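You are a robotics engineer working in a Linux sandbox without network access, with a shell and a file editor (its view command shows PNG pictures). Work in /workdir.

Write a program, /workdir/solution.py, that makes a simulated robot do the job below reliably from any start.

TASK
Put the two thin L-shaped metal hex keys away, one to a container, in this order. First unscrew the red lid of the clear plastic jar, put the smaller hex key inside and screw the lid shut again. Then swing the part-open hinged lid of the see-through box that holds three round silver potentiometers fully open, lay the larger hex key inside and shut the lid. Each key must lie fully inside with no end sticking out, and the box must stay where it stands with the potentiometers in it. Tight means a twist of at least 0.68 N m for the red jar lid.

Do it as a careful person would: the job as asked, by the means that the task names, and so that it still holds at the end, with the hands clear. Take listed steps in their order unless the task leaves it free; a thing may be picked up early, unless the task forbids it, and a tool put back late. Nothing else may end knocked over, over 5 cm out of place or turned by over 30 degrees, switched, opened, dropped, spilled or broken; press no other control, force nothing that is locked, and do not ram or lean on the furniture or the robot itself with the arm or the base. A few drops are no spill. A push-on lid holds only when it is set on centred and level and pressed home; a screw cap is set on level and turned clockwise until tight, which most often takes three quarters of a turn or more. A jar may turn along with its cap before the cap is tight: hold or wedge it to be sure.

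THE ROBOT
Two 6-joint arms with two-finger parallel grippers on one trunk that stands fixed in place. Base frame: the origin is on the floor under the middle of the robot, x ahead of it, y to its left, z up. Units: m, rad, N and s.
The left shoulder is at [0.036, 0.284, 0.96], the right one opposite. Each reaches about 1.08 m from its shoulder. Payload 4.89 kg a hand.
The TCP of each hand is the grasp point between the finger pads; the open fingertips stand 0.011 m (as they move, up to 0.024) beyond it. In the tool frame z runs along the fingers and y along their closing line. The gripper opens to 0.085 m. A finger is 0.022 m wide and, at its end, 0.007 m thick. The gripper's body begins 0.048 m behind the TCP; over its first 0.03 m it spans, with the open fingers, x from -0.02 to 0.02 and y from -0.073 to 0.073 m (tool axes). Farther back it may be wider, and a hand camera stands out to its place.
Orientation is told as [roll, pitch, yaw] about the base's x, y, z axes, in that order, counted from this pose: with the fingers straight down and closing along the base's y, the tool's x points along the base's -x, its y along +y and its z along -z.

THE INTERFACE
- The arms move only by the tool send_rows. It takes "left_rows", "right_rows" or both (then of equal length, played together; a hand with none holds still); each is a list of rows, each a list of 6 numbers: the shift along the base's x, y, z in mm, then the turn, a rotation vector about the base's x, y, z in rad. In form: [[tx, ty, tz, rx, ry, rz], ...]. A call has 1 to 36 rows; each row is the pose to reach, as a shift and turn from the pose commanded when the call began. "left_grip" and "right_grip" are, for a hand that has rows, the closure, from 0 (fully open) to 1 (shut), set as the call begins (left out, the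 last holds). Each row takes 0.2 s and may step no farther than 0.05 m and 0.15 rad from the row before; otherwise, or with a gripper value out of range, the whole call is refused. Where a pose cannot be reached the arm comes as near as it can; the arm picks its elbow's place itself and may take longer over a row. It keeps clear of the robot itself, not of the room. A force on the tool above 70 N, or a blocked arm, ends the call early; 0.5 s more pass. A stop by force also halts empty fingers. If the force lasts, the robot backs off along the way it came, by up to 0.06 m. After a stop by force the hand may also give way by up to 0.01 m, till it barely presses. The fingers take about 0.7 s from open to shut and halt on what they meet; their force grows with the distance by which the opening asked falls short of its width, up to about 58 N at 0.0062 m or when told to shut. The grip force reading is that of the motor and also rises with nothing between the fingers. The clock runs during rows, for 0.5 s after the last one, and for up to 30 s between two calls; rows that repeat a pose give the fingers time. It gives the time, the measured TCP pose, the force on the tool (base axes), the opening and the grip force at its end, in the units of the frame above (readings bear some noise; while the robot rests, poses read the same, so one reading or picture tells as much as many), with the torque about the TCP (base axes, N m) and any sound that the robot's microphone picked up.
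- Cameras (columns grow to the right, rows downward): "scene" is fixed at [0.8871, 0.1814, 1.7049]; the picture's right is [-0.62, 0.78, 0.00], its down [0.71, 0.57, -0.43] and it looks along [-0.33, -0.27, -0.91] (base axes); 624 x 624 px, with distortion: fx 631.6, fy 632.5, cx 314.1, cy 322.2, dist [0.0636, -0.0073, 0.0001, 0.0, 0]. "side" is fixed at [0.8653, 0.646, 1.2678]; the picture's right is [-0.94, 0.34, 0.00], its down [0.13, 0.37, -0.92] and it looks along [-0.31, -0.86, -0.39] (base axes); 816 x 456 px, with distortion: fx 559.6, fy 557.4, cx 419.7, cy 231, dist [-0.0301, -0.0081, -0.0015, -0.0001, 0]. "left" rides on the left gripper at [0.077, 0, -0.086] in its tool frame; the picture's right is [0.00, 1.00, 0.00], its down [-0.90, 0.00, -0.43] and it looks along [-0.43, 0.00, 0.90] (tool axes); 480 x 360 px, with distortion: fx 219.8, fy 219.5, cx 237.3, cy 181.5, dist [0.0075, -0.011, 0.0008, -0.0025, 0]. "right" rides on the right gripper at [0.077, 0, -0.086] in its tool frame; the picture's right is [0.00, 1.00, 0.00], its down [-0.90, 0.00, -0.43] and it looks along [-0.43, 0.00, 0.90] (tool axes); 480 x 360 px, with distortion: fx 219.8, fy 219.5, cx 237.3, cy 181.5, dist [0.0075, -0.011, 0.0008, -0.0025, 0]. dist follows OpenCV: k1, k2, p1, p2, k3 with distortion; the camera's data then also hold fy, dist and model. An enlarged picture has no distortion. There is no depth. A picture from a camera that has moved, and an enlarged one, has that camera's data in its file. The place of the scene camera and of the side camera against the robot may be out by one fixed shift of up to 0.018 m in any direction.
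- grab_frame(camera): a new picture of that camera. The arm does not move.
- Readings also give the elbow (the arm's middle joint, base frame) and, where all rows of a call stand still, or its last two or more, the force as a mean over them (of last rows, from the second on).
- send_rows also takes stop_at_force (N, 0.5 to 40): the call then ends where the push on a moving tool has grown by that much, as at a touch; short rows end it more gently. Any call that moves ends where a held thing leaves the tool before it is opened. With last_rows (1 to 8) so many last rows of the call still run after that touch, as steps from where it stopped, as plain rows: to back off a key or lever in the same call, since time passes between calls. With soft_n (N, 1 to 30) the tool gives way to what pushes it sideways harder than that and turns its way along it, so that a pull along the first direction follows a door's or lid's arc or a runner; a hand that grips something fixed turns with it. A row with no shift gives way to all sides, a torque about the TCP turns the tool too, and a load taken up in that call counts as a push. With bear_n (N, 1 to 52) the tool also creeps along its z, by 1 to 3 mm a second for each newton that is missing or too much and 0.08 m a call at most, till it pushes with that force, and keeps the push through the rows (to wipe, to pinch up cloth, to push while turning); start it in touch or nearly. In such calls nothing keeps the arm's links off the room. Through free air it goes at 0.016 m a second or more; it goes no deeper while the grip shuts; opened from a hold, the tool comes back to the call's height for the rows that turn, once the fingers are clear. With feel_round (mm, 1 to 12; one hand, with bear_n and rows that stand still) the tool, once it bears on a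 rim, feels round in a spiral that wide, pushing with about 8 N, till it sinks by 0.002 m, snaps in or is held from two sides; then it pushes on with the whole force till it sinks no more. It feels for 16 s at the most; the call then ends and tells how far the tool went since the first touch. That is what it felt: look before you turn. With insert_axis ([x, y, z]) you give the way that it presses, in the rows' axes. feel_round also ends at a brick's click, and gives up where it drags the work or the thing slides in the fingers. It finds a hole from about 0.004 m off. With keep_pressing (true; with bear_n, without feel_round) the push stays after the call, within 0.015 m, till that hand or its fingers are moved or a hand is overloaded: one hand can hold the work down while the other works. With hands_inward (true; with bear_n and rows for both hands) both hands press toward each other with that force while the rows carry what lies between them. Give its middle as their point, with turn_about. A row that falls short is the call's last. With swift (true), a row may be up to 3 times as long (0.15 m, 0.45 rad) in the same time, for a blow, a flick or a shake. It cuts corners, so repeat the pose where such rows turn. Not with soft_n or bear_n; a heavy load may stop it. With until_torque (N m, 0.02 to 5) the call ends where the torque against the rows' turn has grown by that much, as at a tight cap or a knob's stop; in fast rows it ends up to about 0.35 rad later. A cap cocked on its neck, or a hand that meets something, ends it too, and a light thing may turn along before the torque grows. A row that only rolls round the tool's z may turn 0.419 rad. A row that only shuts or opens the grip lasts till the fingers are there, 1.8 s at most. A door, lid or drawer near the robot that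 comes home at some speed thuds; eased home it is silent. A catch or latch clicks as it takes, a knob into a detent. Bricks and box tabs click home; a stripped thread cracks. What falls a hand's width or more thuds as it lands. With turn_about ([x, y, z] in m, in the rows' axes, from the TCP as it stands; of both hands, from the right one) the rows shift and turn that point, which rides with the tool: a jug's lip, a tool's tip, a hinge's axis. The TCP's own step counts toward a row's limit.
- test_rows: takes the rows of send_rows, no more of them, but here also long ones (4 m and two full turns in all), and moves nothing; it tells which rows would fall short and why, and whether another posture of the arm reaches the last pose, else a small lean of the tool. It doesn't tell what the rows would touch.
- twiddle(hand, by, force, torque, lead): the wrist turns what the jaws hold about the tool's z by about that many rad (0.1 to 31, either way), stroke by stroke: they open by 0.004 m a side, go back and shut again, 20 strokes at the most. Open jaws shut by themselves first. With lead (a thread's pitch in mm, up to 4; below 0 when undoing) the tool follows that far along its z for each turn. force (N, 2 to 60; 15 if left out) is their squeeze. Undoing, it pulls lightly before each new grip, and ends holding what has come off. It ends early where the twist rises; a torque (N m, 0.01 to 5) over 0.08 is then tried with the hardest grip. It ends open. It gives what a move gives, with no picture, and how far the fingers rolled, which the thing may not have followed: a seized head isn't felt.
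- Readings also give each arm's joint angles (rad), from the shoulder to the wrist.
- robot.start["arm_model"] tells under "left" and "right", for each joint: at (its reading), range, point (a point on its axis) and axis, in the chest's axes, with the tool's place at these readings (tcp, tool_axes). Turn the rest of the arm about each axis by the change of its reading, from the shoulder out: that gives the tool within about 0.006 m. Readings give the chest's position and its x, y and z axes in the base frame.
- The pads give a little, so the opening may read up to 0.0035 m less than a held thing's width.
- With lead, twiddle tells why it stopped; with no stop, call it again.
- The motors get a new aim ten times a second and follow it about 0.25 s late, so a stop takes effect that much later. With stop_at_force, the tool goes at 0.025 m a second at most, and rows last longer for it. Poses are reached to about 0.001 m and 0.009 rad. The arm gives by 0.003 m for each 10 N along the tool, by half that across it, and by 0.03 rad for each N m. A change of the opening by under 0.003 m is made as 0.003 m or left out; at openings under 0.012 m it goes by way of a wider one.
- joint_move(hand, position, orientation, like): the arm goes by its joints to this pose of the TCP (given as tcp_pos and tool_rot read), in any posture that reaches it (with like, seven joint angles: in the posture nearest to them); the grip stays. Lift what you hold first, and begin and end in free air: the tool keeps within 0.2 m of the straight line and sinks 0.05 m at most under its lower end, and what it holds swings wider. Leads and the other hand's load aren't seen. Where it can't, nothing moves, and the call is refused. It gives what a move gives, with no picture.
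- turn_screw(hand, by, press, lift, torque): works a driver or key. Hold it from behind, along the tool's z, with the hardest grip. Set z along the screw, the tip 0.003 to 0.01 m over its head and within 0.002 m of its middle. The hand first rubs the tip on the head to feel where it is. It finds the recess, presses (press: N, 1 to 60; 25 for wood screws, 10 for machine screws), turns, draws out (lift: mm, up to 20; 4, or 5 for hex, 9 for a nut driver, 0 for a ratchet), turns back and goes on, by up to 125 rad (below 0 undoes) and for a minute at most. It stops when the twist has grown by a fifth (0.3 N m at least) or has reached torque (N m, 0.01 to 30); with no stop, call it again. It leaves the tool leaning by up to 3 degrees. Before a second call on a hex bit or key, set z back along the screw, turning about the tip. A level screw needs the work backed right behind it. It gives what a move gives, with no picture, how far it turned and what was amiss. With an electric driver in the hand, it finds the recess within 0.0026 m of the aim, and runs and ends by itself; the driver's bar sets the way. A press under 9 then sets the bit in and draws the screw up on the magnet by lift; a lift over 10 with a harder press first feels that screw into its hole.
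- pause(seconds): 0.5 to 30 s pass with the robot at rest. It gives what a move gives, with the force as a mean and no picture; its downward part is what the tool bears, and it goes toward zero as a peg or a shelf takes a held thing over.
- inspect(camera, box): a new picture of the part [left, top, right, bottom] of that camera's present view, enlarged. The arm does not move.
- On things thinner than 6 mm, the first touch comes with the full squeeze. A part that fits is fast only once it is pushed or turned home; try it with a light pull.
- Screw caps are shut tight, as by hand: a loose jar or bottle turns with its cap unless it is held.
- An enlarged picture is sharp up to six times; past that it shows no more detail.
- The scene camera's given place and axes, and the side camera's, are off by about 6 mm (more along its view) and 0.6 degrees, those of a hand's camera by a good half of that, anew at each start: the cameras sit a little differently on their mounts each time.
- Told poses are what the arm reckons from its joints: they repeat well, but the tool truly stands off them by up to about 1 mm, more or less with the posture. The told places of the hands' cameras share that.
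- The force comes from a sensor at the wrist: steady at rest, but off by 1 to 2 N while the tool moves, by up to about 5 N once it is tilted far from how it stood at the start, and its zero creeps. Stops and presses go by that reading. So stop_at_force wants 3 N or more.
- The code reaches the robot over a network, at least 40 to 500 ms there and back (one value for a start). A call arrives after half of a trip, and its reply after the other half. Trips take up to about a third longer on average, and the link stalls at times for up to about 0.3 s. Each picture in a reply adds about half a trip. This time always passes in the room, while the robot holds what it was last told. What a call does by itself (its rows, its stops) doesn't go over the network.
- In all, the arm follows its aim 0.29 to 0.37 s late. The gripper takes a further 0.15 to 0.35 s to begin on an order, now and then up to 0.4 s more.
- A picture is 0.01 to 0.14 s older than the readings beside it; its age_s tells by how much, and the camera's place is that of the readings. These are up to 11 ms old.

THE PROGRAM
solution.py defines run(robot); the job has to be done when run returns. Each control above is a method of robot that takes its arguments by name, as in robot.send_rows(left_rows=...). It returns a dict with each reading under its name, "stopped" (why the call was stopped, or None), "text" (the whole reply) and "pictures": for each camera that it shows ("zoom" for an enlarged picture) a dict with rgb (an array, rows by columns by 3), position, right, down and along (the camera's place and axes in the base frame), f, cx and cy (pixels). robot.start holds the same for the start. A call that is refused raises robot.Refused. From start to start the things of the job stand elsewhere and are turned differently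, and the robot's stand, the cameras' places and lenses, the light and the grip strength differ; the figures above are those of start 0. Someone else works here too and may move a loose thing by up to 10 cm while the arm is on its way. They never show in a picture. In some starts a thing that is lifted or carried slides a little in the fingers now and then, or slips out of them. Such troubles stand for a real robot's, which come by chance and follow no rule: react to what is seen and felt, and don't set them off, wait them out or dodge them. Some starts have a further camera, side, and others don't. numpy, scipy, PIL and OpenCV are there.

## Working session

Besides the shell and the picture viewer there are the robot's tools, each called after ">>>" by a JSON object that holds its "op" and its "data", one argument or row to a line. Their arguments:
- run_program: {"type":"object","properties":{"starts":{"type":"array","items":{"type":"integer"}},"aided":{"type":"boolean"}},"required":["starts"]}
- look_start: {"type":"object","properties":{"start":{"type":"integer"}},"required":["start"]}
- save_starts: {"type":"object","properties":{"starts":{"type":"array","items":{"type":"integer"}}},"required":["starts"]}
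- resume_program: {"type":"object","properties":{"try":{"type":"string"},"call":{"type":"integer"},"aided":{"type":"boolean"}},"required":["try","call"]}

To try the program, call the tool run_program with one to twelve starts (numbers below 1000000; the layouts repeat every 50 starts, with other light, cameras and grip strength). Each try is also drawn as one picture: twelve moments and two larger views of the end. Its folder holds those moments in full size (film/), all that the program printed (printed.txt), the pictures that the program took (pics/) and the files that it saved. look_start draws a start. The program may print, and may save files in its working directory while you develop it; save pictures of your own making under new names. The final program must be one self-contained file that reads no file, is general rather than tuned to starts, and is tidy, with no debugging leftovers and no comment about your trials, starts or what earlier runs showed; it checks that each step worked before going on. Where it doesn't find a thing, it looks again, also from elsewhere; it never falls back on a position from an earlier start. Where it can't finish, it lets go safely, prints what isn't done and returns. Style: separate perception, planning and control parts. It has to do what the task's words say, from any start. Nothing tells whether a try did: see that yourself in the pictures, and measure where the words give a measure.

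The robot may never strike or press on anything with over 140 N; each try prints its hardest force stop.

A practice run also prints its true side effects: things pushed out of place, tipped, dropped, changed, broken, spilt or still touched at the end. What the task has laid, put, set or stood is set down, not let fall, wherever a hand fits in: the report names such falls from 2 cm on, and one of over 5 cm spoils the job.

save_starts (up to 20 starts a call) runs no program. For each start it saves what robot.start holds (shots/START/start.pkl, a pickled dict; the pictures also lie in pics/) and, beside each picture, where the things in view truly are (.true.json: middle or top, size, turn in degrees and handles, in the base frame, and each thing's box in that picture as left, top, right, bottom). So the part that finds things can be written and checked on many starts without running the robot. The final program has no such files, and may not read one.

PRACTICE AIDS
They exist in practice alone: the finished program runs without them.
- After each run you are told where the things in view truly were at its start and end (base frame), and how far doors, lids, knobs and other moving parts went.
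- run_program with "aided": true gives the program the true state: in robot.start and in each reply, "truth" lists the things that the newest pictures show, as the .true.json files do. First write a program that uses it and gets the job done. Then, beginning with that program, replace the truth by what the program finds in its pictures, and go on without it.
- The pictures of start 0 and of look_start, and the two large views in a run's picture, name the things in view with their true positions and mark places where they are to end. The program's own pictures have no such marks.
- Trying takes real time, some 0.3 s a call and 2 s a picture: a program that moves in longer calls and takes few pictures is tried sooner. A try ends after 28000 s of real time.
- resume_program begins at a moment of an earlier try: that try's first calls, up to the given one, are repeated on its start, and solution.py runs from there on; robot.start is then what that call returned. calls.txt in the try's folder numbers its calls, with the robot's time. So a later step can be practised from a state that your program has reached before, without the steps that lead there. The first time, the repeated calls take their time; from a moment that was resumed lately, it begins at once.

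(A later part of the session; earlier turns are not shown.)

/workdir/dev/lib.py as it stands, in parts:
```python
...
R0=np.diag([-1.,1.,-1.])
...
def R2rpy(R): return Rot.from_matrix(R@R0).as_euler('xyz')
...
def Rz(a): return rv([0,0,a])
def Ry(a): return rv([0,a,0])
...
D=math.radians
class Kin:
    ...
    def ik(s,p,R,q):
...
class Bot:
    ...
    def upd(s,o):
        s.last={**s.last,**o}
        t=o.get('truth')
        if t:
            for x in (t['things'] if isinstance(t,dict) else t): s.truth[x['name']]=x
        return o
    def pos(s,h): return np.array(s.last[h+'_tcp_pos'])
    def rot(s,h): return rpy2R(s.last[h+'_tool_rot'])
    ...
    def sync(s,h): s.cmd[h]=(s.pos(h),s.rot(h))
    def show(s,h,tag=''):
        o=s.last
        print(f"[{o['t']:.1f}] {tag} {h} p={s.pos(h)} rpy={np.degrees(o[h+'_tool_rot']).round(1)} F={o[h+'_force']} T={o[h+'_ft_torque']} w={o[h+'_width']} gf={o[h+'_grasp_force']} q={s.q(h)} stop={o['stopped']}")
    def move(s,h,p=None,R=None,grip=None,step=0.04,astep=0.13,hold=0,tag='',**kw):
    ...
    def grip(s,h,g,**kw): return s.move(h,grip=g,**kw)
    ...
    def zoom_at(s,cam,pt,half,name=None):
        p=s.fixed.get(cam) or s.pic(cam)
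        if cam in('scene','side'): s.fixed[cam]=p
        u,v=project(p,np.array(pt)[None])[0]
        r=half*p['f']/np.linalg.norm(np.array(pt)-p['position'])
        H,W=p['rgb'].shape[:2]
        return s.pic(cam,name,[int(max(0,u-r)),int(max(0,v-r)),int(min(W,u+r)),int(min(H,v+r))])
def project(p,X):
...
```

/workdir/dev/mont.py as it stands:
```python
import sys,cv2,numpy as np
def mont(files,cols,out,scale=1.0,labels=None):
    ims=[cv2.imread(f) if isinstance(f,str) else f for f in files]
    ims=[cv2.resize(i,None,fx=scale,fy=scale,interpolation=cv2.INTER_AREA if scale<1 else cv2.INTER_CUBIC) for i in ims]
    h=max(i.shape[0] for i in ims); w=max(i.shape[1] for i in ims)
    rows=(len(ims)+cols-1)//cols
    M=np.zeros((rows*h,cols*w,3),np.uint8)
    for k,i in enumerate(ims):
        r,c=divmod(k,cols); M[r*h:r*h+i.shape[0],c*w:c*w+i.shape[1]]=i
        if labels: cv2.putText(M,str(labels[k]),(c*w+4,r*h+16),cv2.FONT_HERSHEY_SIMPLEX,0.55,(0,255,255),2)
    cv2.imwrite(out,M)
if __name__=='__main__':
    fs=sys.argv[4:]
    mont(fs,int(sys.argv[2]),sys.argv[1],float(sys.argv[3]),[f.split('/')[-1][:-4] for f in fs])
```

>>> {"op": "run_program", "data": {
  "starts": [0],
  "aided": true
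}}

```text
start 0: the program ran to its end; ended at 26 s after 17 calls; force stops 0; side effects: jar is still touched; picture: runs/006_start0/film.png
truly, at the start (base frame, m): plastic jar middle [0.82, -0.17, 0.903], turned -90.0 degrees; small hex key middle [0.792, -0.084, 0.862], turned 159.0 degrees; clear box lid middle [0.831, 0.03, 0.922], turned to 49.7 degrees (shut 0.0, open 120.0); large hex key middle [0.741, 0.186, 0.862], turned -84.0 degrees; clear parts box middle [0.82, 0.03, 0.878], turned -90.0 degrees; red jar lid middle [0.82, -0.17, 0.94], turned -90.0 degrees; tape hook middle [0.743, 0.352, 0.872], slid to -0.0 (shut 0.0, open 0.045); small tape measure middle [0.765, 0.384, 0.873], turned -90.0 degrees; vice jaw middle [0.621, 0.42, 0.812], slid to -0.0 (shut 0.0, open 0.1); potentiometer shaft middle [0.823, 0.062, 0.887], turned to -0.0 degrees (shut 0.0, open 300.0); volume potentiometer middle [0.82, 0.062, 0.873], turned -90.0 degrees; potentiometer shaft middle [0.823, 0.031, 0.887], turned to 0.0 degrees (shut 0.0, open 300.0); potentiometer shaft middle [0.823, 0.0, 0.887], turned to -0.0 degrees (shut 0.0, open 300.0)
truly, at the end (base frame, m): plastic jar middle [0.82, -0.171, 0.903], turned -91.0 degrees; small hex key middle [0.792, -0.084, 0.862], turned 159.0 degrees; clear box lid middle [0.831, 0.03, 0.922], turned to 49.7 degrees (shut 0.0, open 120.0); large hex key middle [0.741, 0.186, 0.862], turned -84.0 degrees; clear parts box middle [0.82, 0.03, 0.878], turned -90.0 degrees; red jar lid middle [0.82, -0.171, 0.941], turned -91.0 degrees; potentiometer shaft middle [0.823, 0.0, 0.887], turned to -0.0 degrees (shut 0.0, open 300.0); volume potentiometer middle [0.82, -0.001, 0.873], turned -74.0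 degrees; router switch middle [0.986, -0.08, 0.989], turned to -12.0 degrees (shut -12.0, open 12.0); potentiometer shaft middle [0.823, 0.031, 0.887], turned to 0.0 degrees (shut 0.0, open 300.0); volume potentiometer middle [0.82, 0.03, 0.873], turned -82.0 degrees; router motor middle [1.025, -0.08, 0.961], slid to -0.0 (shut 0.0, open 0.022); beige wood middle [1.01, -0.276, 0.891], slid to 0.0 (shut 0.0, open 0.012); router bit middle [1.025, -0.08, 0.902], turned to -0.0 degrees (shut 0.0, open 360.0); cordless plunge router middle [1.025, -0.08, 0.92], turned -90.0 degrees; potentiometer shaft middle [0.823, 0.062, 0.887], turned to -0.0 degrees (shut 0.0, open 300.0)
truly, parts that move: clear box lid turns from 0 (shut) to 120 (open) degrees: 49.7 at the start, 49.7 to 49.7 on the way, 49.7 at the end; tape hook slides from 0 (shut) to 45 (open) mm: -0 at the start, -0 to -0 on the way, -0 at the end; vice jaw slides from 0 (shut) to 100 (open) mm: -0 at the start, -0 to -0 on the way, -0 at the end; potentiometer shaft turns from 0 (shut) to 300 (open) degrees: -0 at the start, -0 to -0 on the way, -0 at the end; potentiometer shaft turns from 0 (shut) to 300 (open) degrees: 0 at the start, 0 to 0 on the way, 0 at the end; potentiometer shaft turns from 0 (shut) to 300 (open) degrees: -0 at the start, -0 to -0 on the way, -0 at the end; router switch turns from -12 (shut) to 12 (open) degrees: -12 at the start, -12 to -12 on the way, -12 at the end; router motor slides from 0 (shut) to 22 (open) mm: -0 at the start, -0 to -0 on the way, -0 at the end
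[ 0.5708  0.6253  1.2772  0.1556 -1.7032  0.0233] True
t: 4.6
left_tcp_pos: [0.7096, -0.1186, 1.0362]
left_tool_rot: [0.018, 1.398, 2.725]
left_force: [-5.5, -0.7, -1.6]
left_ft_torque: [-0.15, -0.31, 0.47]
left_width: 0.085
left_grasp_force: 0.1
left_joint angles: [0.571, 0.625, 0.0, 1.281, 0.161, -1.705, 0.026]
left_elbow: [0.265, 0.2798, 1.3051]
right_tcp_pos: [0.583, -0.2496, 1.1642]
right_tool_rot: [0.0, 0.0, -0.002]
right_force: [0.0, -0.3, -0.3]
right_ft_torque: [0.0, -0.02, 0.0]
right_width: 0.085
right_grasp_force: 0.0
right_joint angles: [0.068, 0.099, 0.0, 1.41, 1.51, 1.571, 0.07]
right_elbow: [0.1019, -0.4099, 1.383]
chest position: [0.0001, -0.0002, 0.9599]
chest axes: [[1.0, 0.0, 0.0], [0.0, 1.0, 0.0001], [0.0, -0.0001, 1.0]]
[4.6]  left p=[ 0.7096 -0.1186  1.0362] rpy=[  1.   80.1 156.1] F=[-5.5, -0.7, -1.6] T=[-0.15, -0.31, 0.47] w=0.085 gf=0.1 q=[ 0.571  0.625  1.281  0.161 -1.705  0.026] stop=None
[6.2]  left p=[ 0.7372 -0.1311  0.9114] rpy=[ -0.2  79.8 154.5] F=[-6.2, -0.8, -2.0] T=[-0.16, -0.35, 0.55] w=0.085 gf=0.1 q=[ 0.562  0.817  1.283  0.349 -1.689  0.021] stop=None
[11.0]  left p=[ 0.8146 -0.1669  0.8973] rpy=[  0.3  79.5 155.1] F=[-5.0, -2.1, 0.6] T=[-0.11, -0.15, 0.62] w=0.085 gf=0.0 q=[ 0.548  1.031  0.901  0.178 -1.677  0.021] stop=stopped in row 9 (left hand): the force on the tool changed by as much as was asked; the commanded pose now lies on the row's line, as far along as the tool got
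[13.4]  left p=[ 0.8144 -0.1667  0.8974] rpy=[  0.3  79.6 155.2] F=[-3.9, -0.2, 1.7] T=[0.0, -0.15, 0.45] w=0.0792 gf=56.9 q=[ 0.548  1.031  0.902  0.18  -1.679  0.021] stop=None
{'name': 'plastic jar', 'centre': [0.82, -0.171, 0.903], 'size': [0.08, 0.08, 0.086], 'yaw': -91.0, 'tilt': 0, 'foot_top_z': [0.86, 0.946]}
right hand would fall short: row 7 (row 7: joint 6 at its end (1 is at the shoulder); short by 0.001 m and 0.052 rad; no clear posture reaches the last pose from here; it does with the tool turned by [0.262, 0.052, 0.0] rad about the base axes)
every row is in reach
[19.5]  right p=[ 0.8201 -0.1698  1.0585] rpy=[  0.3   0.  140.1] F=[0.3, 0.3, 0.2] T=[-0.08, 0.04, -0.02] w=0.085 gf=0.0 q=[ 0.15   0.784  0.684  1.464  1.574 -2.293] stop=None
[25.0]  right p=[ 0.8199 -0.1698  0.9489] rpy=[  0.2   0.1 139.9] F=[0.5, 1.0, -0.4] T=[-0.18, 0.07, 0.01] w=0.085 gf=0.0 q=[ 0.152  0.794  0.948  1.74   1.574 -2.292] stop=None
```

```bash
cd /workdir/runs/006_start0; python3 ../../dev/mont.py ../../dev/m1.png 2 1 z_side_hold.png z_side_hold2.png z_side_hold3.png z_scene_hold3.png l_pre.png l_hold.png
```

```text
(no output)
```

View /workdir/dev/m1.png

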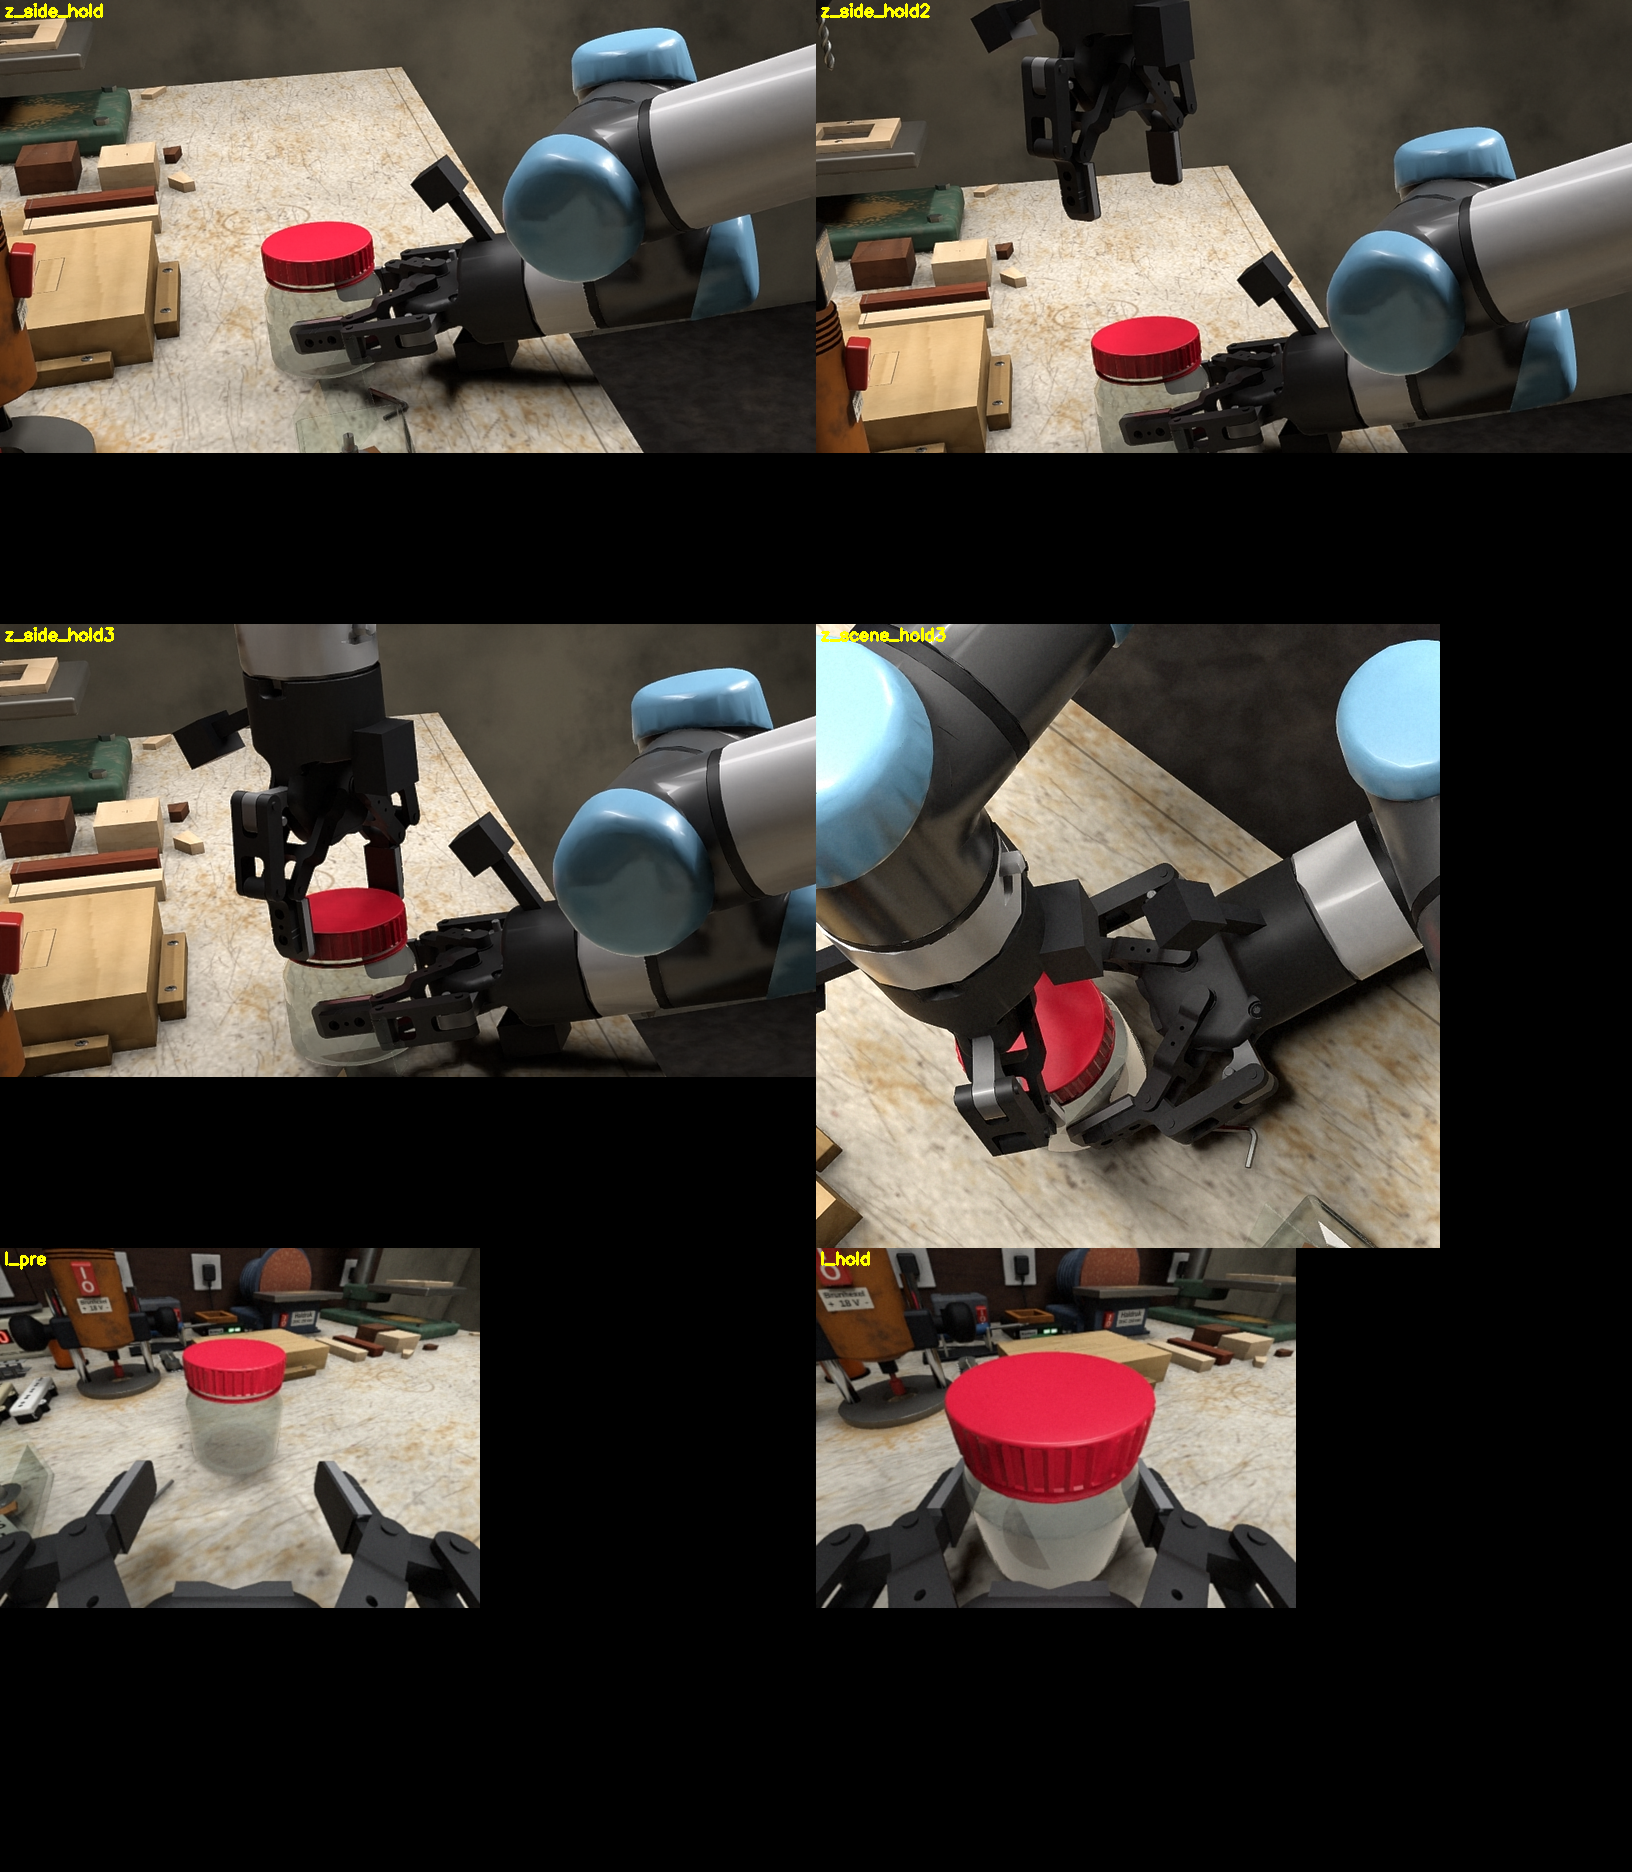

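```bash
cd /workdir; cat > dev/e3.py <<'E'
def run(robot):
    b=Bot(robot)
    ch=np.array(robot.start['chest position'])
    K={h:Kin(robot.start['arm_model'][h],ch) for h in('left','right')}
    T=b.truth
    jar=np.array(T['plastic jar']['centre'])
    c=np.array(robot.start['pictures']['side']['position'])
    b.move('left',[0.35,0.45,1.25])
    P=np.array([0.76,-0.06,1.06])
    d=P-c; az=math.atan2(d[1],d[0])
    def shot(n):
        b.zoom_at('side',P+[0,0,0.06],0.10,n); pickle.dump((b.pos('right'),b.rot('right')),open(n+'_pose.pkl','wb'))
    tilt=Rz(az)@Ry(D(12))@Rz(-az)
    b.move('right',P,Rz(az)@R0); shot('g_open_y')
    b.grip('right',1.0); shot('g_shut_y')
    b.move('right',P,Rz(az+np.pi/2)@R0); shot('g_shut_x')
    for g in (0.0,0.1,0.5,0.7,0.8,0.85,0.9,0.95,0.9,0.8): b.grip('right',g,tag=str(g))
    b.grip('right',0)
    R=Rz(D(-30))@Ry(D(-74))@Rz(np.pi)@R0
    a=R[:,2]
    hold=np.r_[jar[:2],0.899]-a*0.004
    pre=hold-a*0.12+[0,0,0.10]
    b.move('right',[0.7,-0.35,1.15])
    q,ok=K['left'].ik(pre,R,[0.6,0.6,1.2,0.3,-1.5,0]); print(q,ok)
    o=b.upd(robot.joint_move(hand='left',position=list(pre),orientation=list(R2rpy(R)),like=[q[0],q[1],0,*q[2:]]))
    b.sync('left'); b.show('left')
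    b.move('left',hold-a*0.07,R)
    b.move('left',hold,R,step=0.01,stop_at_force=5)
    b.grip('left',1.0)
    top=np.r_[jar[:2],0.949]
    b.move('right',top+[0,0,0.08],Rz(D(-70))@R0)
    b.move('right',top+[0,0,0.0],step=0.01,stop_at_force=5)
    b.grip('right',1.0)
    b.zoom_at('side',jar+[-0.03,0,0.05],0.1,'z_1')
    for i in range(8):
        b.move('right',R=Rz(D(10))@b.cmd['right'][1])
        print(b.truth['red jar lid'],b.truth['plastic jar'])
    b.zoom_at('side',jar+[-0.03,0,0.05],0.1,'z_2')
    o=b.upd(robot.twiddle(hand='right',by=-3.0,force=40,lead=-3,torque=2.0)); print(o['text'])
    b.zoom_at('side',jar+[-0.03,0,0.05],0.1,'z_3')
    print(b.truth['red jar lid'],b.truth['plastic jar'])
E
cat dev/lib.py dev/e3.py > solution.py
```

```text
(no output)
```

>>> {"op": "run_program", "data": {
  "starts": [0],
  "aided": true
}}

```text
start 0: the program ran to its end; ended at 93 s after 39 calls; force stops 0; side effects: jar is still touched; picture: runs/007_start0/film.png
truly, at the start (base frame, m): plastic jar middle [0.82, -0.17, 0.903], turned -90.0 degrees; small hex key middle [0.792, -0.084, 0.862], turned 159.0 degrees; clear box lid middle [0.831, 0.03, 0.922], turned to 49.7 degrees (shut 0.0, open 120.0); large hex key middle [0.741, 0.186, 0.862], turned -84.0 degrees; clear parts box middle [0.82, 0.03, 0.878], turned -90.0 degrees; red jar lid middle [0.82, -0.17, 0.94], turned -90.0 degrees; tape hook middle [0.743, 0.352, 0.872], slid to -0.0 (shut 0.0, open 0.045); small tape measure middle [0.765, 0.384, 0.873], turned -90.0 degrees; vice jaw middle [0.621, 0.42, 0.812], slid to -0.0 (shut 0.0, open 0.1); potentiometer shaft middle [0.823, 0.062, 0.887], turned to -0.0 degrees (shut 0.0, open 300.0); volume potentiometer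 middle [0.82, 0.062, 0.873], turned -90.0 degrees; potentiometer shaft middle [0.823, 0.031, 0.887], turned to 0.0 degrees (shut 0.0, open 300.0); potentiometer shaft middle [0.823, 0.0, 0.887], turned to -0.0 degrees (shut 0.0, open 300.0)
truly, at the end (base frame, m): plastic jar middle [0.811, -0.184, 0.906], turned -87.0 degrees; small hex key middle [0.792, -0.084, 0.862], turned 159.0 degrees; clear box lid middle [0.831, 0.03, 0.922], turned to 49.7 degrees (shut 0.0, open 120.0); large hex key middle [0.741, 0.186, 0.862], turned -84.0 degrees; clear parts box middle [0.82, 0.03, 0.878], turned -90.0 degrees; red jar lid middle [0.809, -0.189, 0.945], turned 30.0 degrees; potentiometer shaft middle [0.823, 0.0, 0.887], turned to -0.0 degrees (shut 0.0, open 300.0); router switch middle [0.986, -0.08, 0.989], turned to -12.0 degrees (shut -12.0, open 12.0); volume potentiometer middle [0.82, -0.001, 0.873], turned -74.0 degrees; potentiometer shaft middle [0.823, 0.031, 0.887], turned to 0.0 degrees (shut 0.0, open 300.0); volume potentiometer middle [0.82, 0.03, 0.873], turned -82.0 degrees; router motor middle [1.025, -0.08, 0.961], slid to -0.0 (shut 0.0, open 0.022); beige wood middle [1.01, -0.276, 0.891], slid to 0.0 (shut 0.0, open 0.012); router battery middle [1.025, -0.08, 1.05], turned -90.0 degrees; router bit middle [1.025, -0.08, 0.902], turned to -0.0 degrees (shut 0.0, open 360.0); beige wood middle [1.01, -0.292, 0.891], slid to 0.0 (shut 0.0, open 0.012)
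truly, parts that move: clear box lid turns from 0 (shut) to 120 (open) degrees: 49.7 at the start, 49.7 to 49.7 on the way, 49.7 at the end; tape hook slides from 0 (shut) to 45 (open) mm: -0 at the start, -0 to -0 on the way, -0 at the end; vice jaw slides from 0 (shut) to 100 (open) mm: -0 at the start, -0 to -0 on the way, -0 at the end; potentiometer shaft turns from 0 (shut) to 300 (open) degrees: -0 at the start, -0 to -0 on the way, -0 at the end; potentiometer shaft turns from 0 (shut) to 300 (open) degrees: 0 at the start, 0 to 0 on the way, 0 at the end; potentiometer shaft turns from 0 (shut) to 300 (open) degrees: -0 at the start, -0 to -0 on the way, -0 at the end; long clamp head slides from -40 (shut) to 39 (open) mm: 0 at the start, 0 to 0 on the way, 0 at the end; potentiometer shaft turns from 0 (shut) to 300 (open) degrees: -0 at the start, -0 to -0 on the way, -0 at the end
right p=[ 0.8196 -0.171   0.9502] rpy=[ -0.2   0.4 -10.1] F=[-2.2, -2.4, 3.2] T=[-0.18, 0.2, -0.07] w=0.0733 gf=57.2 q=[0.148 0.794 0.942 1.731 1.571 0.326] stop=None
{'name': 'red jar lid', 'centre': [0.821, -0.171, 0.941], 'size': [0.074, 0.073, 0.018], 'yaw': -31.0, 'tilt': 0, 'foot_top_z': [0.932, 0.95]} {'name': 'plastic jar', 'centre': [0.821, -0.171, 0.903], 'size': [0.08, 0.08, 0.086], 'yaw': -90.0, 'tilt': 0, 'foot_top_z': [0.86, 0.946]}
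[61.6]  right p=[ 0.8194 -0.1712  0.9503] rpy=[-0.1  0.3 -0.2] F=[-2.8, -2.2, 4.1] T=[-0.16, 0.18, -0.04] w=0.0733 gf=57.3 q=[0.148 0.792 0.946 1.733 1.573 0.152] stop=None
{'name': 'red jar lid', 'centre': [0.82, -0.171, 0.941], 'size': [0.074, 0.073, 0.018], 'yaw': -21.0, 'tilt': 0, 'foot_top_z': [0.932, 0.95]} {'name': 'plastic jar', 'centre': [0.821, -0.171, 0.903], 'size': [0.08, 0.08, 0.086], 'yaw': -90.0, 'tilt': 0, 'foot_top_z': [0.86, 0.946]}
[62.8]  right p=[ 0.8194 -0.171   0.9504] rpy=[-0.3  0.2 10.1] F=[-0.9, -3.6, 3.3] T=[-0.22, 0.18, -0.07] w=0.0733 gf=57.5 q=[ 0.15   0.792  0.948  1.737  1.576 -0.026] stop=None
{'name': 'red jar lid', 'centre': [0.82, -0.171, 0.941], 'size': [0.074, 0.073, 0.018], 'yaw': -10.0, 'tilt': 0, 'foot_top_z': [0.932, 0.951]} {'name': 'plastic jar', 'centre': [0.82, -0.171, 0.903], 'size': [0.08, 0.08, 0.086], 'yaw': -90.0, 'tilt': 0, 'foot_top_z': [0.86, 0.946]}
t: 93.0
left_tcp_pos: [0.8066, -0.1799, 0.9035]
left_tool_rot: [-0.394, 1.25, 2.297]
left_force: [-6.8, -3.8, -0.8]
left_ft_torque: [0.25, -0.69, 0.73]
left_width: 0.0796
left_grasp_force: 56.3
left_joint angles: [0.571, 1.066, 0.0, 0.75, -0.052, -1.703, -0.086]
left_elbow: [0.37, 0.213, 1.165]
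right_tcp_pos: [0.8192, -0.1586, 0.9768]
right_tool_rot: [-0.019, 0.058, 1.354]
right_force: [2.9, 4.5, 0.9]
right_ft_torque: [-0.22, 0.27, -0.27]
right_width: 0.085
right_grasp_force: 0.1
right_joint angles: [0.183, 0.801, 0.0, 0.866, 1.662, 1.63, -1.173]
right_elbow: [0.359, -0.358, 1.256]
chest position: [-0.0, -0.0003, 0.9599]
chest axes: [[1.0, 0.0, 0.0001], [0.0, 1.0, 0.0002], [-0.0001, -0.0002, 1.0]]
stopped: the force on the tool changed by as much as was asked; the commanded pose is now the measured one
fingers rolled: -0.611
strokes: 1
{'name': 'red jar lid', 'centre': [0.809, -0.188, 0.945], 'size': [0.074, 0.073, 0.018], 'yaw': 30.0, 'tilt': 7, 'foot_top_z': [0.93, 0.96]} {'name': 'plastic jar', 'centre': [0.811, -0.184, 0.906], 'size': [0.08, 0.08, 0.086], 'yaw': -87.0, 'tilt': 7, 'foot_top_z': [0.857, 0.955]}
```

```bash
cd /workdir/runs/007_start0; head -42 printed.txt | cut -c1-250; tail -8 calls.txt; cat > ../../dev/gr.py <<'E'
import sys; sys.path.insert(0,'/workdir/dev')
from lib import *
from mont import mont
out=[]
for n,ax in (('g_open_y',1),('g_shut_y',1),('g_shut_x',0)):
    p=pickle.load(open(n+'.pkl','rb')); P,R=pickle.load(open(n+'_pose.pkl','rb'))
    res=0.0003; W=int(0.21/res);H=int(0.21/res)
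    r,c=np.mgrid[0:H,0:W]
    X=P+(c*res-0.105)[...,None]*R[:,ax]+(r*res-0.165)[...,None]*R[:,2]
    uv=project(p,X).astype(np.float32)
    im=cv2.remap(p['rgb'][:,:,::-1],uv[...,0],uv[...,1],cv2.INTER_CUBIC)
    im=((im/255.)**0.55*255).astype(np.uint8)
    for a in range(-100,101,10):
        for z in range(-160,41,10):
            cv2.drawMarker(im,(int((a/1000+0.105)/res),int((z/1000+0.165)/res)),(0,0,255) if a==0 or z==0 else (255,255,0),cv2.MARKER_CROSS,5,1)
    out.append(im)
mont(out+['z_1.png','z_2.png','z_3.png'],3,'/workdir/dev/m1.png')
E
python3 ../../dev/gr.py
```

```text
[2.4]  left p=[0.3499 0.4499 1.2495] rpy=[-0.2 -0.2  0.1] F=[-0.4, -0.2, 0.1] T=[0.07, -0.04, 0.01] w=0.085 gf=0.1 q=[-0.583 -0.492  1.651  1.161  1.567 -0.581] stop=None
[6.2]  right p=[ 0.7595 -0.0596  1.0593] rpy=[  0.    0.  -98.5] F=[0.1, 0.1, -0.5] T=[-0.04, 0.01, 0.01] w=0.085 gf=0.1 q=[0.305 0.733 0.773 1.506 1.571 2.025] stop=None
[8.7]  right p=[ 0.7598 -0.0598  1.0596] rpy=[  0.1   0.  -98.4] F=[0.5, 0.5, -0.4] T=[-0.09, 0.06, 0.02] w=0.0 gf=46.4 q=[0.305 0.733 0.771 1.504 1.571 2.023] stop=None
[12.4]  right p=[ 0.7597 -0.0598  1.0595] rpy=[ 0.2  0.  -8.4] F=[0.4, 0.0, -0.4] T=[-0.02, 0.04, 0.0] w=0.0 gf=46.6 q=[0.304 0.731 0.775 1.508 1.567 0.449] stop=None
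[14.7] 0.0 right p=[ 0.7597 -0.0598  1.0595] rpy=[ 0.2  0.  -8.4] F=[0.4, 0.0, -0.1] T=[-0.02, 0.05, -0.01] w=0.085 gf=0.0 q=[0.304 0.731 0.775 1.508 1.567 0.449] stop=None
[16.1] 0.1 right p=[ 0.7597 -0.0598  1.0595] rpy=[ 0.2  0.  -8.4] F=[0.6, 0.3, 0.2] T=[-0.06, 0.07, -0.01] w=0.0764 gf=0.0 q=[0.304 0.731 0.775 1.508 1.567 0.449] stop=None
[17.7] 0.5 right p=[ 0.7597 -0.0598  1.0595] rpy=[ 0.2  0.  -8.4] F=[0.4, 0.2, 0.0] T=[-0.04, 0.05, -0.01] w=0.0425 gf=0.1 q=[0.304 0.731 0.775 1.508 1.567 0.449] stop=None
[19.1] 0.7 right p=[ 0.7597 -0.0598  1.0595] rpy=[ 0.2  0.  -8.4] F=[0.4, 0.0, 0.0] T=[-0.02, 0.05, 0.0] w=0.0254 gf=0.0 q=[0.304 0.731 0.775 1.508 1.567 0.449] stop=None
[20.5] 0.8 right p=[ 0.7597 -0.0598  1.0595] rpy=[ 0.2  0.  -8.4] F=[0.4, 0.0, -0.1] T=[-0.01, 0.04, -0.01] w=0.0172 gf=0.1 q=[0.304 0.731 0.775 1.508 1.567 0.449] stop=None
[21.7] 0.85 right p=[ 0.7597 -0.0598  1.0595] rpy=[ 0.2  0.  -8.4] F=[0.5, -0.1, 0.1] T=[-0.01, 0.06, -0.01] w=0.0125 gf=0.0 q=[0.304 0.731 0.775 1.508 1.567 0.449] stop=None
[23.3] 0.9 right p=[ 0.7597 -0.0598  1.0595] rpy=[ 0.2  0.  -8.4] F=[0.5, 0.1, 0.0] T=[-0.02, 0.06, -0.01] w=0.009 gf=0.1 q=[0.304 0.731 0.775 1.508 1.567 0.449] stop=None
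[25.0] 0.95 right p=[ 0.7597 -0.0598  1.0595] rpy=[ 0.2  0.  -8.4] F=[0.3, 0.0, -0.1] T=[-0.02, 0.02, -0.01] w=0.0035 gf=0.1 q=[0.304 0.731 0.775 1.508 1.567 0.449] stop=None
[26.2] 0.9 right p=[ 0.7597 -0.0598  1.0595] rpy=[ 0.2  0.  -8.4] F=[0.4, 0.1, 0.1] T=[-0.03, 0.04, 0.0] w=0.0094 gf=0.1 q=[0.304 0.731 0.775 1.508 1.567 0.449] stop=None
[27.6] 0.8 right p=[ 0.7597 -0.0598  1.0595] rpy=[ 0.2  0.  -8.4] F=[0.5, 0.1, 0.0] T=[-0.03, 0.06, -0.01] w=0.0172 gf=0.0 q=[0.304 0.731 0.775 1.508 1.567 0.449] stop=None
[29.4]  right p=[ 0.7597 -0.0598  1.0595] rpy=[ 0.2  0.  -8.4] F=[0.6, -0.2, -0.1] T=[0.01, 0.08, -0.01] w=0.085 gf=0.0 q=[0.304 0.731 0.775 1.508 1.567 0.449] stop=None
[32.0]  right p=[ 0.6997 -0.3503  1.1503] rpy=[ 0.3 -0.1 -8.4] F=[1.5, 0.6, -1.2] T=[-0.09, 0.21, 0.0] w=0.085 gf=0.1 q=[-0.103  0.332  1.162  1.494  1.566  0.044] stop=None
[ 0.5184  0.6315  1.2156 -0.003  -1.5659 -0.0016] True
[36.5]  left p=[ 0.7171 -0.1108  1.0328] rpy=[ -0.8  74.  149.4] F=[-5.0, 0.1, -1.5] T=[-0.14, -0.33, 0.39] w=0.085 gf=0.0 q=[ 0.52   0.634  1.213 -0.003 -1.571 -0.003] stop=None
[38.1]  left p=[ 0.7587 -0.1344  0.9199] rpy=[  0.9  73.8 150.6] F=[-5.2, -0.2, -1.4] T=[-0.14, -0.33, 0.46] w=0.085 gf=0.1 q=[ 0.517  0.845  1.141  0.133 -1.557  0.   ] stop=None
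[41.7]  left p=[ 0.8156 -0.1676  0.8997] rpy=[  0.9  73.7 150.5] F=[-5.7, -0.2, -1.9] T=[-0.18, -0.39, 0.46] w=0.085 gf=0.0 q=[ 0.517  1.042  0.813  0.    -1.559  0.002] stop=None
[43.9]  left p=[ 0.8161 -0.1672  0.9008] rpy=[  1.5  74.1 151. ] F=[-5.3, 0.0, -1.1] T=[-0.15, -0.37, 0.41] w=0.0796 gf=57.0 q=[ 0.517  1.04   0.822  0.014 -1.555  0.003] stop=None
[46.8]  right p=[ 0.8201 -0.1698  1.029 ] rpy=[  0.1   0.2 -70.1] F=[0.5, -0.1, -0.3] T=[-0.02, 0.09, 0.02] w=0.085 gf=0.1 q=[0.148 0.773 0.782 1.555 1.567 1.372] stop=None
[50.8]  right p=[ 0.8202 -0.17    0.9494] rpy=[  0.1   0.2 -70.1] F=[1.1, 0.4, 0.3] T=[-0.09, 0.15, 0.04] w=0.085 gf=0.0 q=[0.148 0.791 0.953 1.745 1.567 1.372] stop=None
[53.0]  right p=[ 0.8198 -0.1702  0.9497] rpy=[  0.    0.2 -70.1] F=[0.3, 0.1, 2.9] T=[-0.12, 0.13, 0.0] w=0.0733 gf=57.2 q=[0.148 0.792 0.951 1.742 1.567 1.372] stop=None
[54.5]  right p=[ 0.82   -0.1698  0.9497] rpy=[ -0.1   0.3 -62.3] F=[-0.1, -0.2, 2.3] T=[-0.02, 0.13, -1.26] w=0.0733 gf=57.1 q=[0.148 0.794 0.946 1.737 1.566 1.236] stop=None
{'name': 'red jar lid', 'centre': [0.82, -0.17, 0.941], 'size': [0.074, 0.073, 0.018], 'yaw': -83.0, 'tilt': 0, 'foot_top_z': [0.931, 0.95]} {'name': 'plastic jar', 'centre': [0.82, -0.171, 0.903], 'size': [0.08, 0.08, 0.086], 'yaw': -88.0, 'tilt': 0
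[55.7]  right p=[ 0.82   -0.1705  0.9498] rpy=[ -0.2   0.3 -51.1] F=[-0.4, -1.5, 2.6] T=[-0.01, 0.37, -0.66] w=0.0733 gf=57.3 q=[0.148 0.796 0.942 1.731 1.569 1.04 ] stop=None
{'name': 'red jar lid', 'centre': [0.821, -0.171, 0.941], 'size': [0.074, 0.073, 0.018], 'yaw': -71.0, 'tilt': 0, 'foot_top_z': [0.932, 0.95]} {'name': 'plastic jar', 'centre': [0.821, -0.171, 0.903], 'size': [0.08, 0.08, 0.086], 'yaw': -89.0, 'tilt'
[56.9]  right p=[ 0.8198 -0.1707  0.9499] rpy=[ -0.2   0.4 -40.1] F=[-2.6, -2.7, 4.1] T=[-0.15, 0.14, -0.06] w=0.0733 gf=57.5 q=[0.148 0.794 0.942 1.731 1.567 0.846] stop=None
{'name': 'red jar lid', 'centre': [0.821, -0.171, 0.941], 'size': [0.074, 0.073, 0.018], 'yaw': -60.0, 'tilt': 0, 'foot_top_z': [0.932, 0.95]} {'name': 'plastic jar', 'centre': [0.821, -0.171, 0.903], 'size': [0.08, 0.08, 0.086], 'yaw': -90.0, 'tilt'
[58.0]  right p=[ 0.8196 -0.1707  0.95  ] rpy=[ -0.2   0.3 -29.9] F=[-1.1, -2.9, 2.2] T=[-0.16, 0.43, -0.07] w=0.0733 gf=57.6 q=[0.148 0.794 0.944 1.733 1.569 0.67 ] stop=None
{'name': 'red jar lid', 'centre': [0.82, -0.171, 0.941], 'size': [0.074, 0.073, 0.018], 'yaw': -50.0, 'tilt': 0, 'foot_top_z': [0.932, 0.95]} {'name': 'plastic jar', 'centre': [0.821, -0.171, 0.903], 'size': [0.08, 0.08, 0.086], 'yaw': -90.0, 'tilt':
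[59.2]  right p=[ 0.8195 -0.1709  0.9502] rpy=[ -0.1   0.2 -20.1] F=[-0.2, -2.7, 3.9] T=[-0.33, 0.27, -0.07] w=0.0733 gf=57.0 q=[0.148 0.792 0.946 1.735 1.571 0.499] stop=None
{'name': 'red jar lid', 'centre': [0.82, -0.171, 0.941], 'size': [0.074, 0.073, 0.018], 'yaw': -40.0, 'tilt': 0, 'foot_top_z': [0.932, 0.95]} {'name': 'plastic jar', 'centre': [0.821, -0.171, 0.903], 'size': [0.08, 0.08, 0.086], 'yaw': -90.0, 'tilt':
[60.4]  right p=[ 0.8196 -0.171   0.9502] rpy=[ -0.2   0.4 -10.1] F=[-2.2, -2.4, 3.2] T=[-0.18, 0.2, -0.07] w=0.0733 gf=57.2 q=[0.148 0.794 0.942 1.731 1.571 0.326] stop=None
{'name': 'red jar lid', 'centre': [0.821, -0.171, 0.941], 'size': [0.074, 0.073, 0.018], 'yaw': -31.0, 'tilt': 0, 'foot_top_z': [0.932, 0.95]} {'name': 'plastic jar', 'centre': [0.821, -0.171, 0.903], 'size': [0.08, 0.08, 0.086], 'yaw': -90.0, 'tilt'
[61.6]  right p=[ 0.8194 -0.1712  0.9503] rpy=[-0.1  0.3 -0.2] F=[-2.8, -2.2, 4.1] T=[-0.16, 0.18, -0.04] w=0.0733 gf=57.3 q=[0.148 0.792 0.946 1.733 1.573 0.152] stop=None
{'name': 'red jar lid', 'centre': [0.82, -0.171, 0.941], 'size': [0.074, 0.073, 0.018], 'yaw': -21.0, 'tilt': 0, 'foot_top_z': [0.932, 0.95]} {'name': 'plastic jar', 'centre': [0.821, -0.171, 0.903], 'size': [0.08, 0.08, 0.086], 'yaw': -90.0, 'tilt':
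[62.8]  right p=[ 0.8194 -0.171   0.9504] rpy=[-0.3  0.2 10.1] F=[-0.9, -3.6, 3.3] T=[-0.22, 0.18, -0.07] w=0.0733 gf=57.5 q=[ 0.15   0.792  0.948  1.737  1.576 -0.026] stop=None
{'name': 'red jar lid', 'centre': [0.82, -0.171, 0.941], 'size': [0.074, 0.073, 0.018], 'yaw': -10.0, 'tilt': 0, 'foot_top_z': [0.932, 0.951]} {'name': 'plastic jar', 'centre': [0.82, -0.171, 0.903], 'size': [0.08, 0.08, 0.086], 'yaw': -90.0, 'tilt':
t: 93.0
left_tcp_pos: [0.8066, -0.1799, 0.9035]
32 58.0 s send_rows
33 59.2 s send_rows
34 60.4 s send_rows
35 61.6 s send_rows
36 62.8 s send_rows
37 63.0 s inspect
38 93.0 s twiddle
39 93.1 s inspect
```

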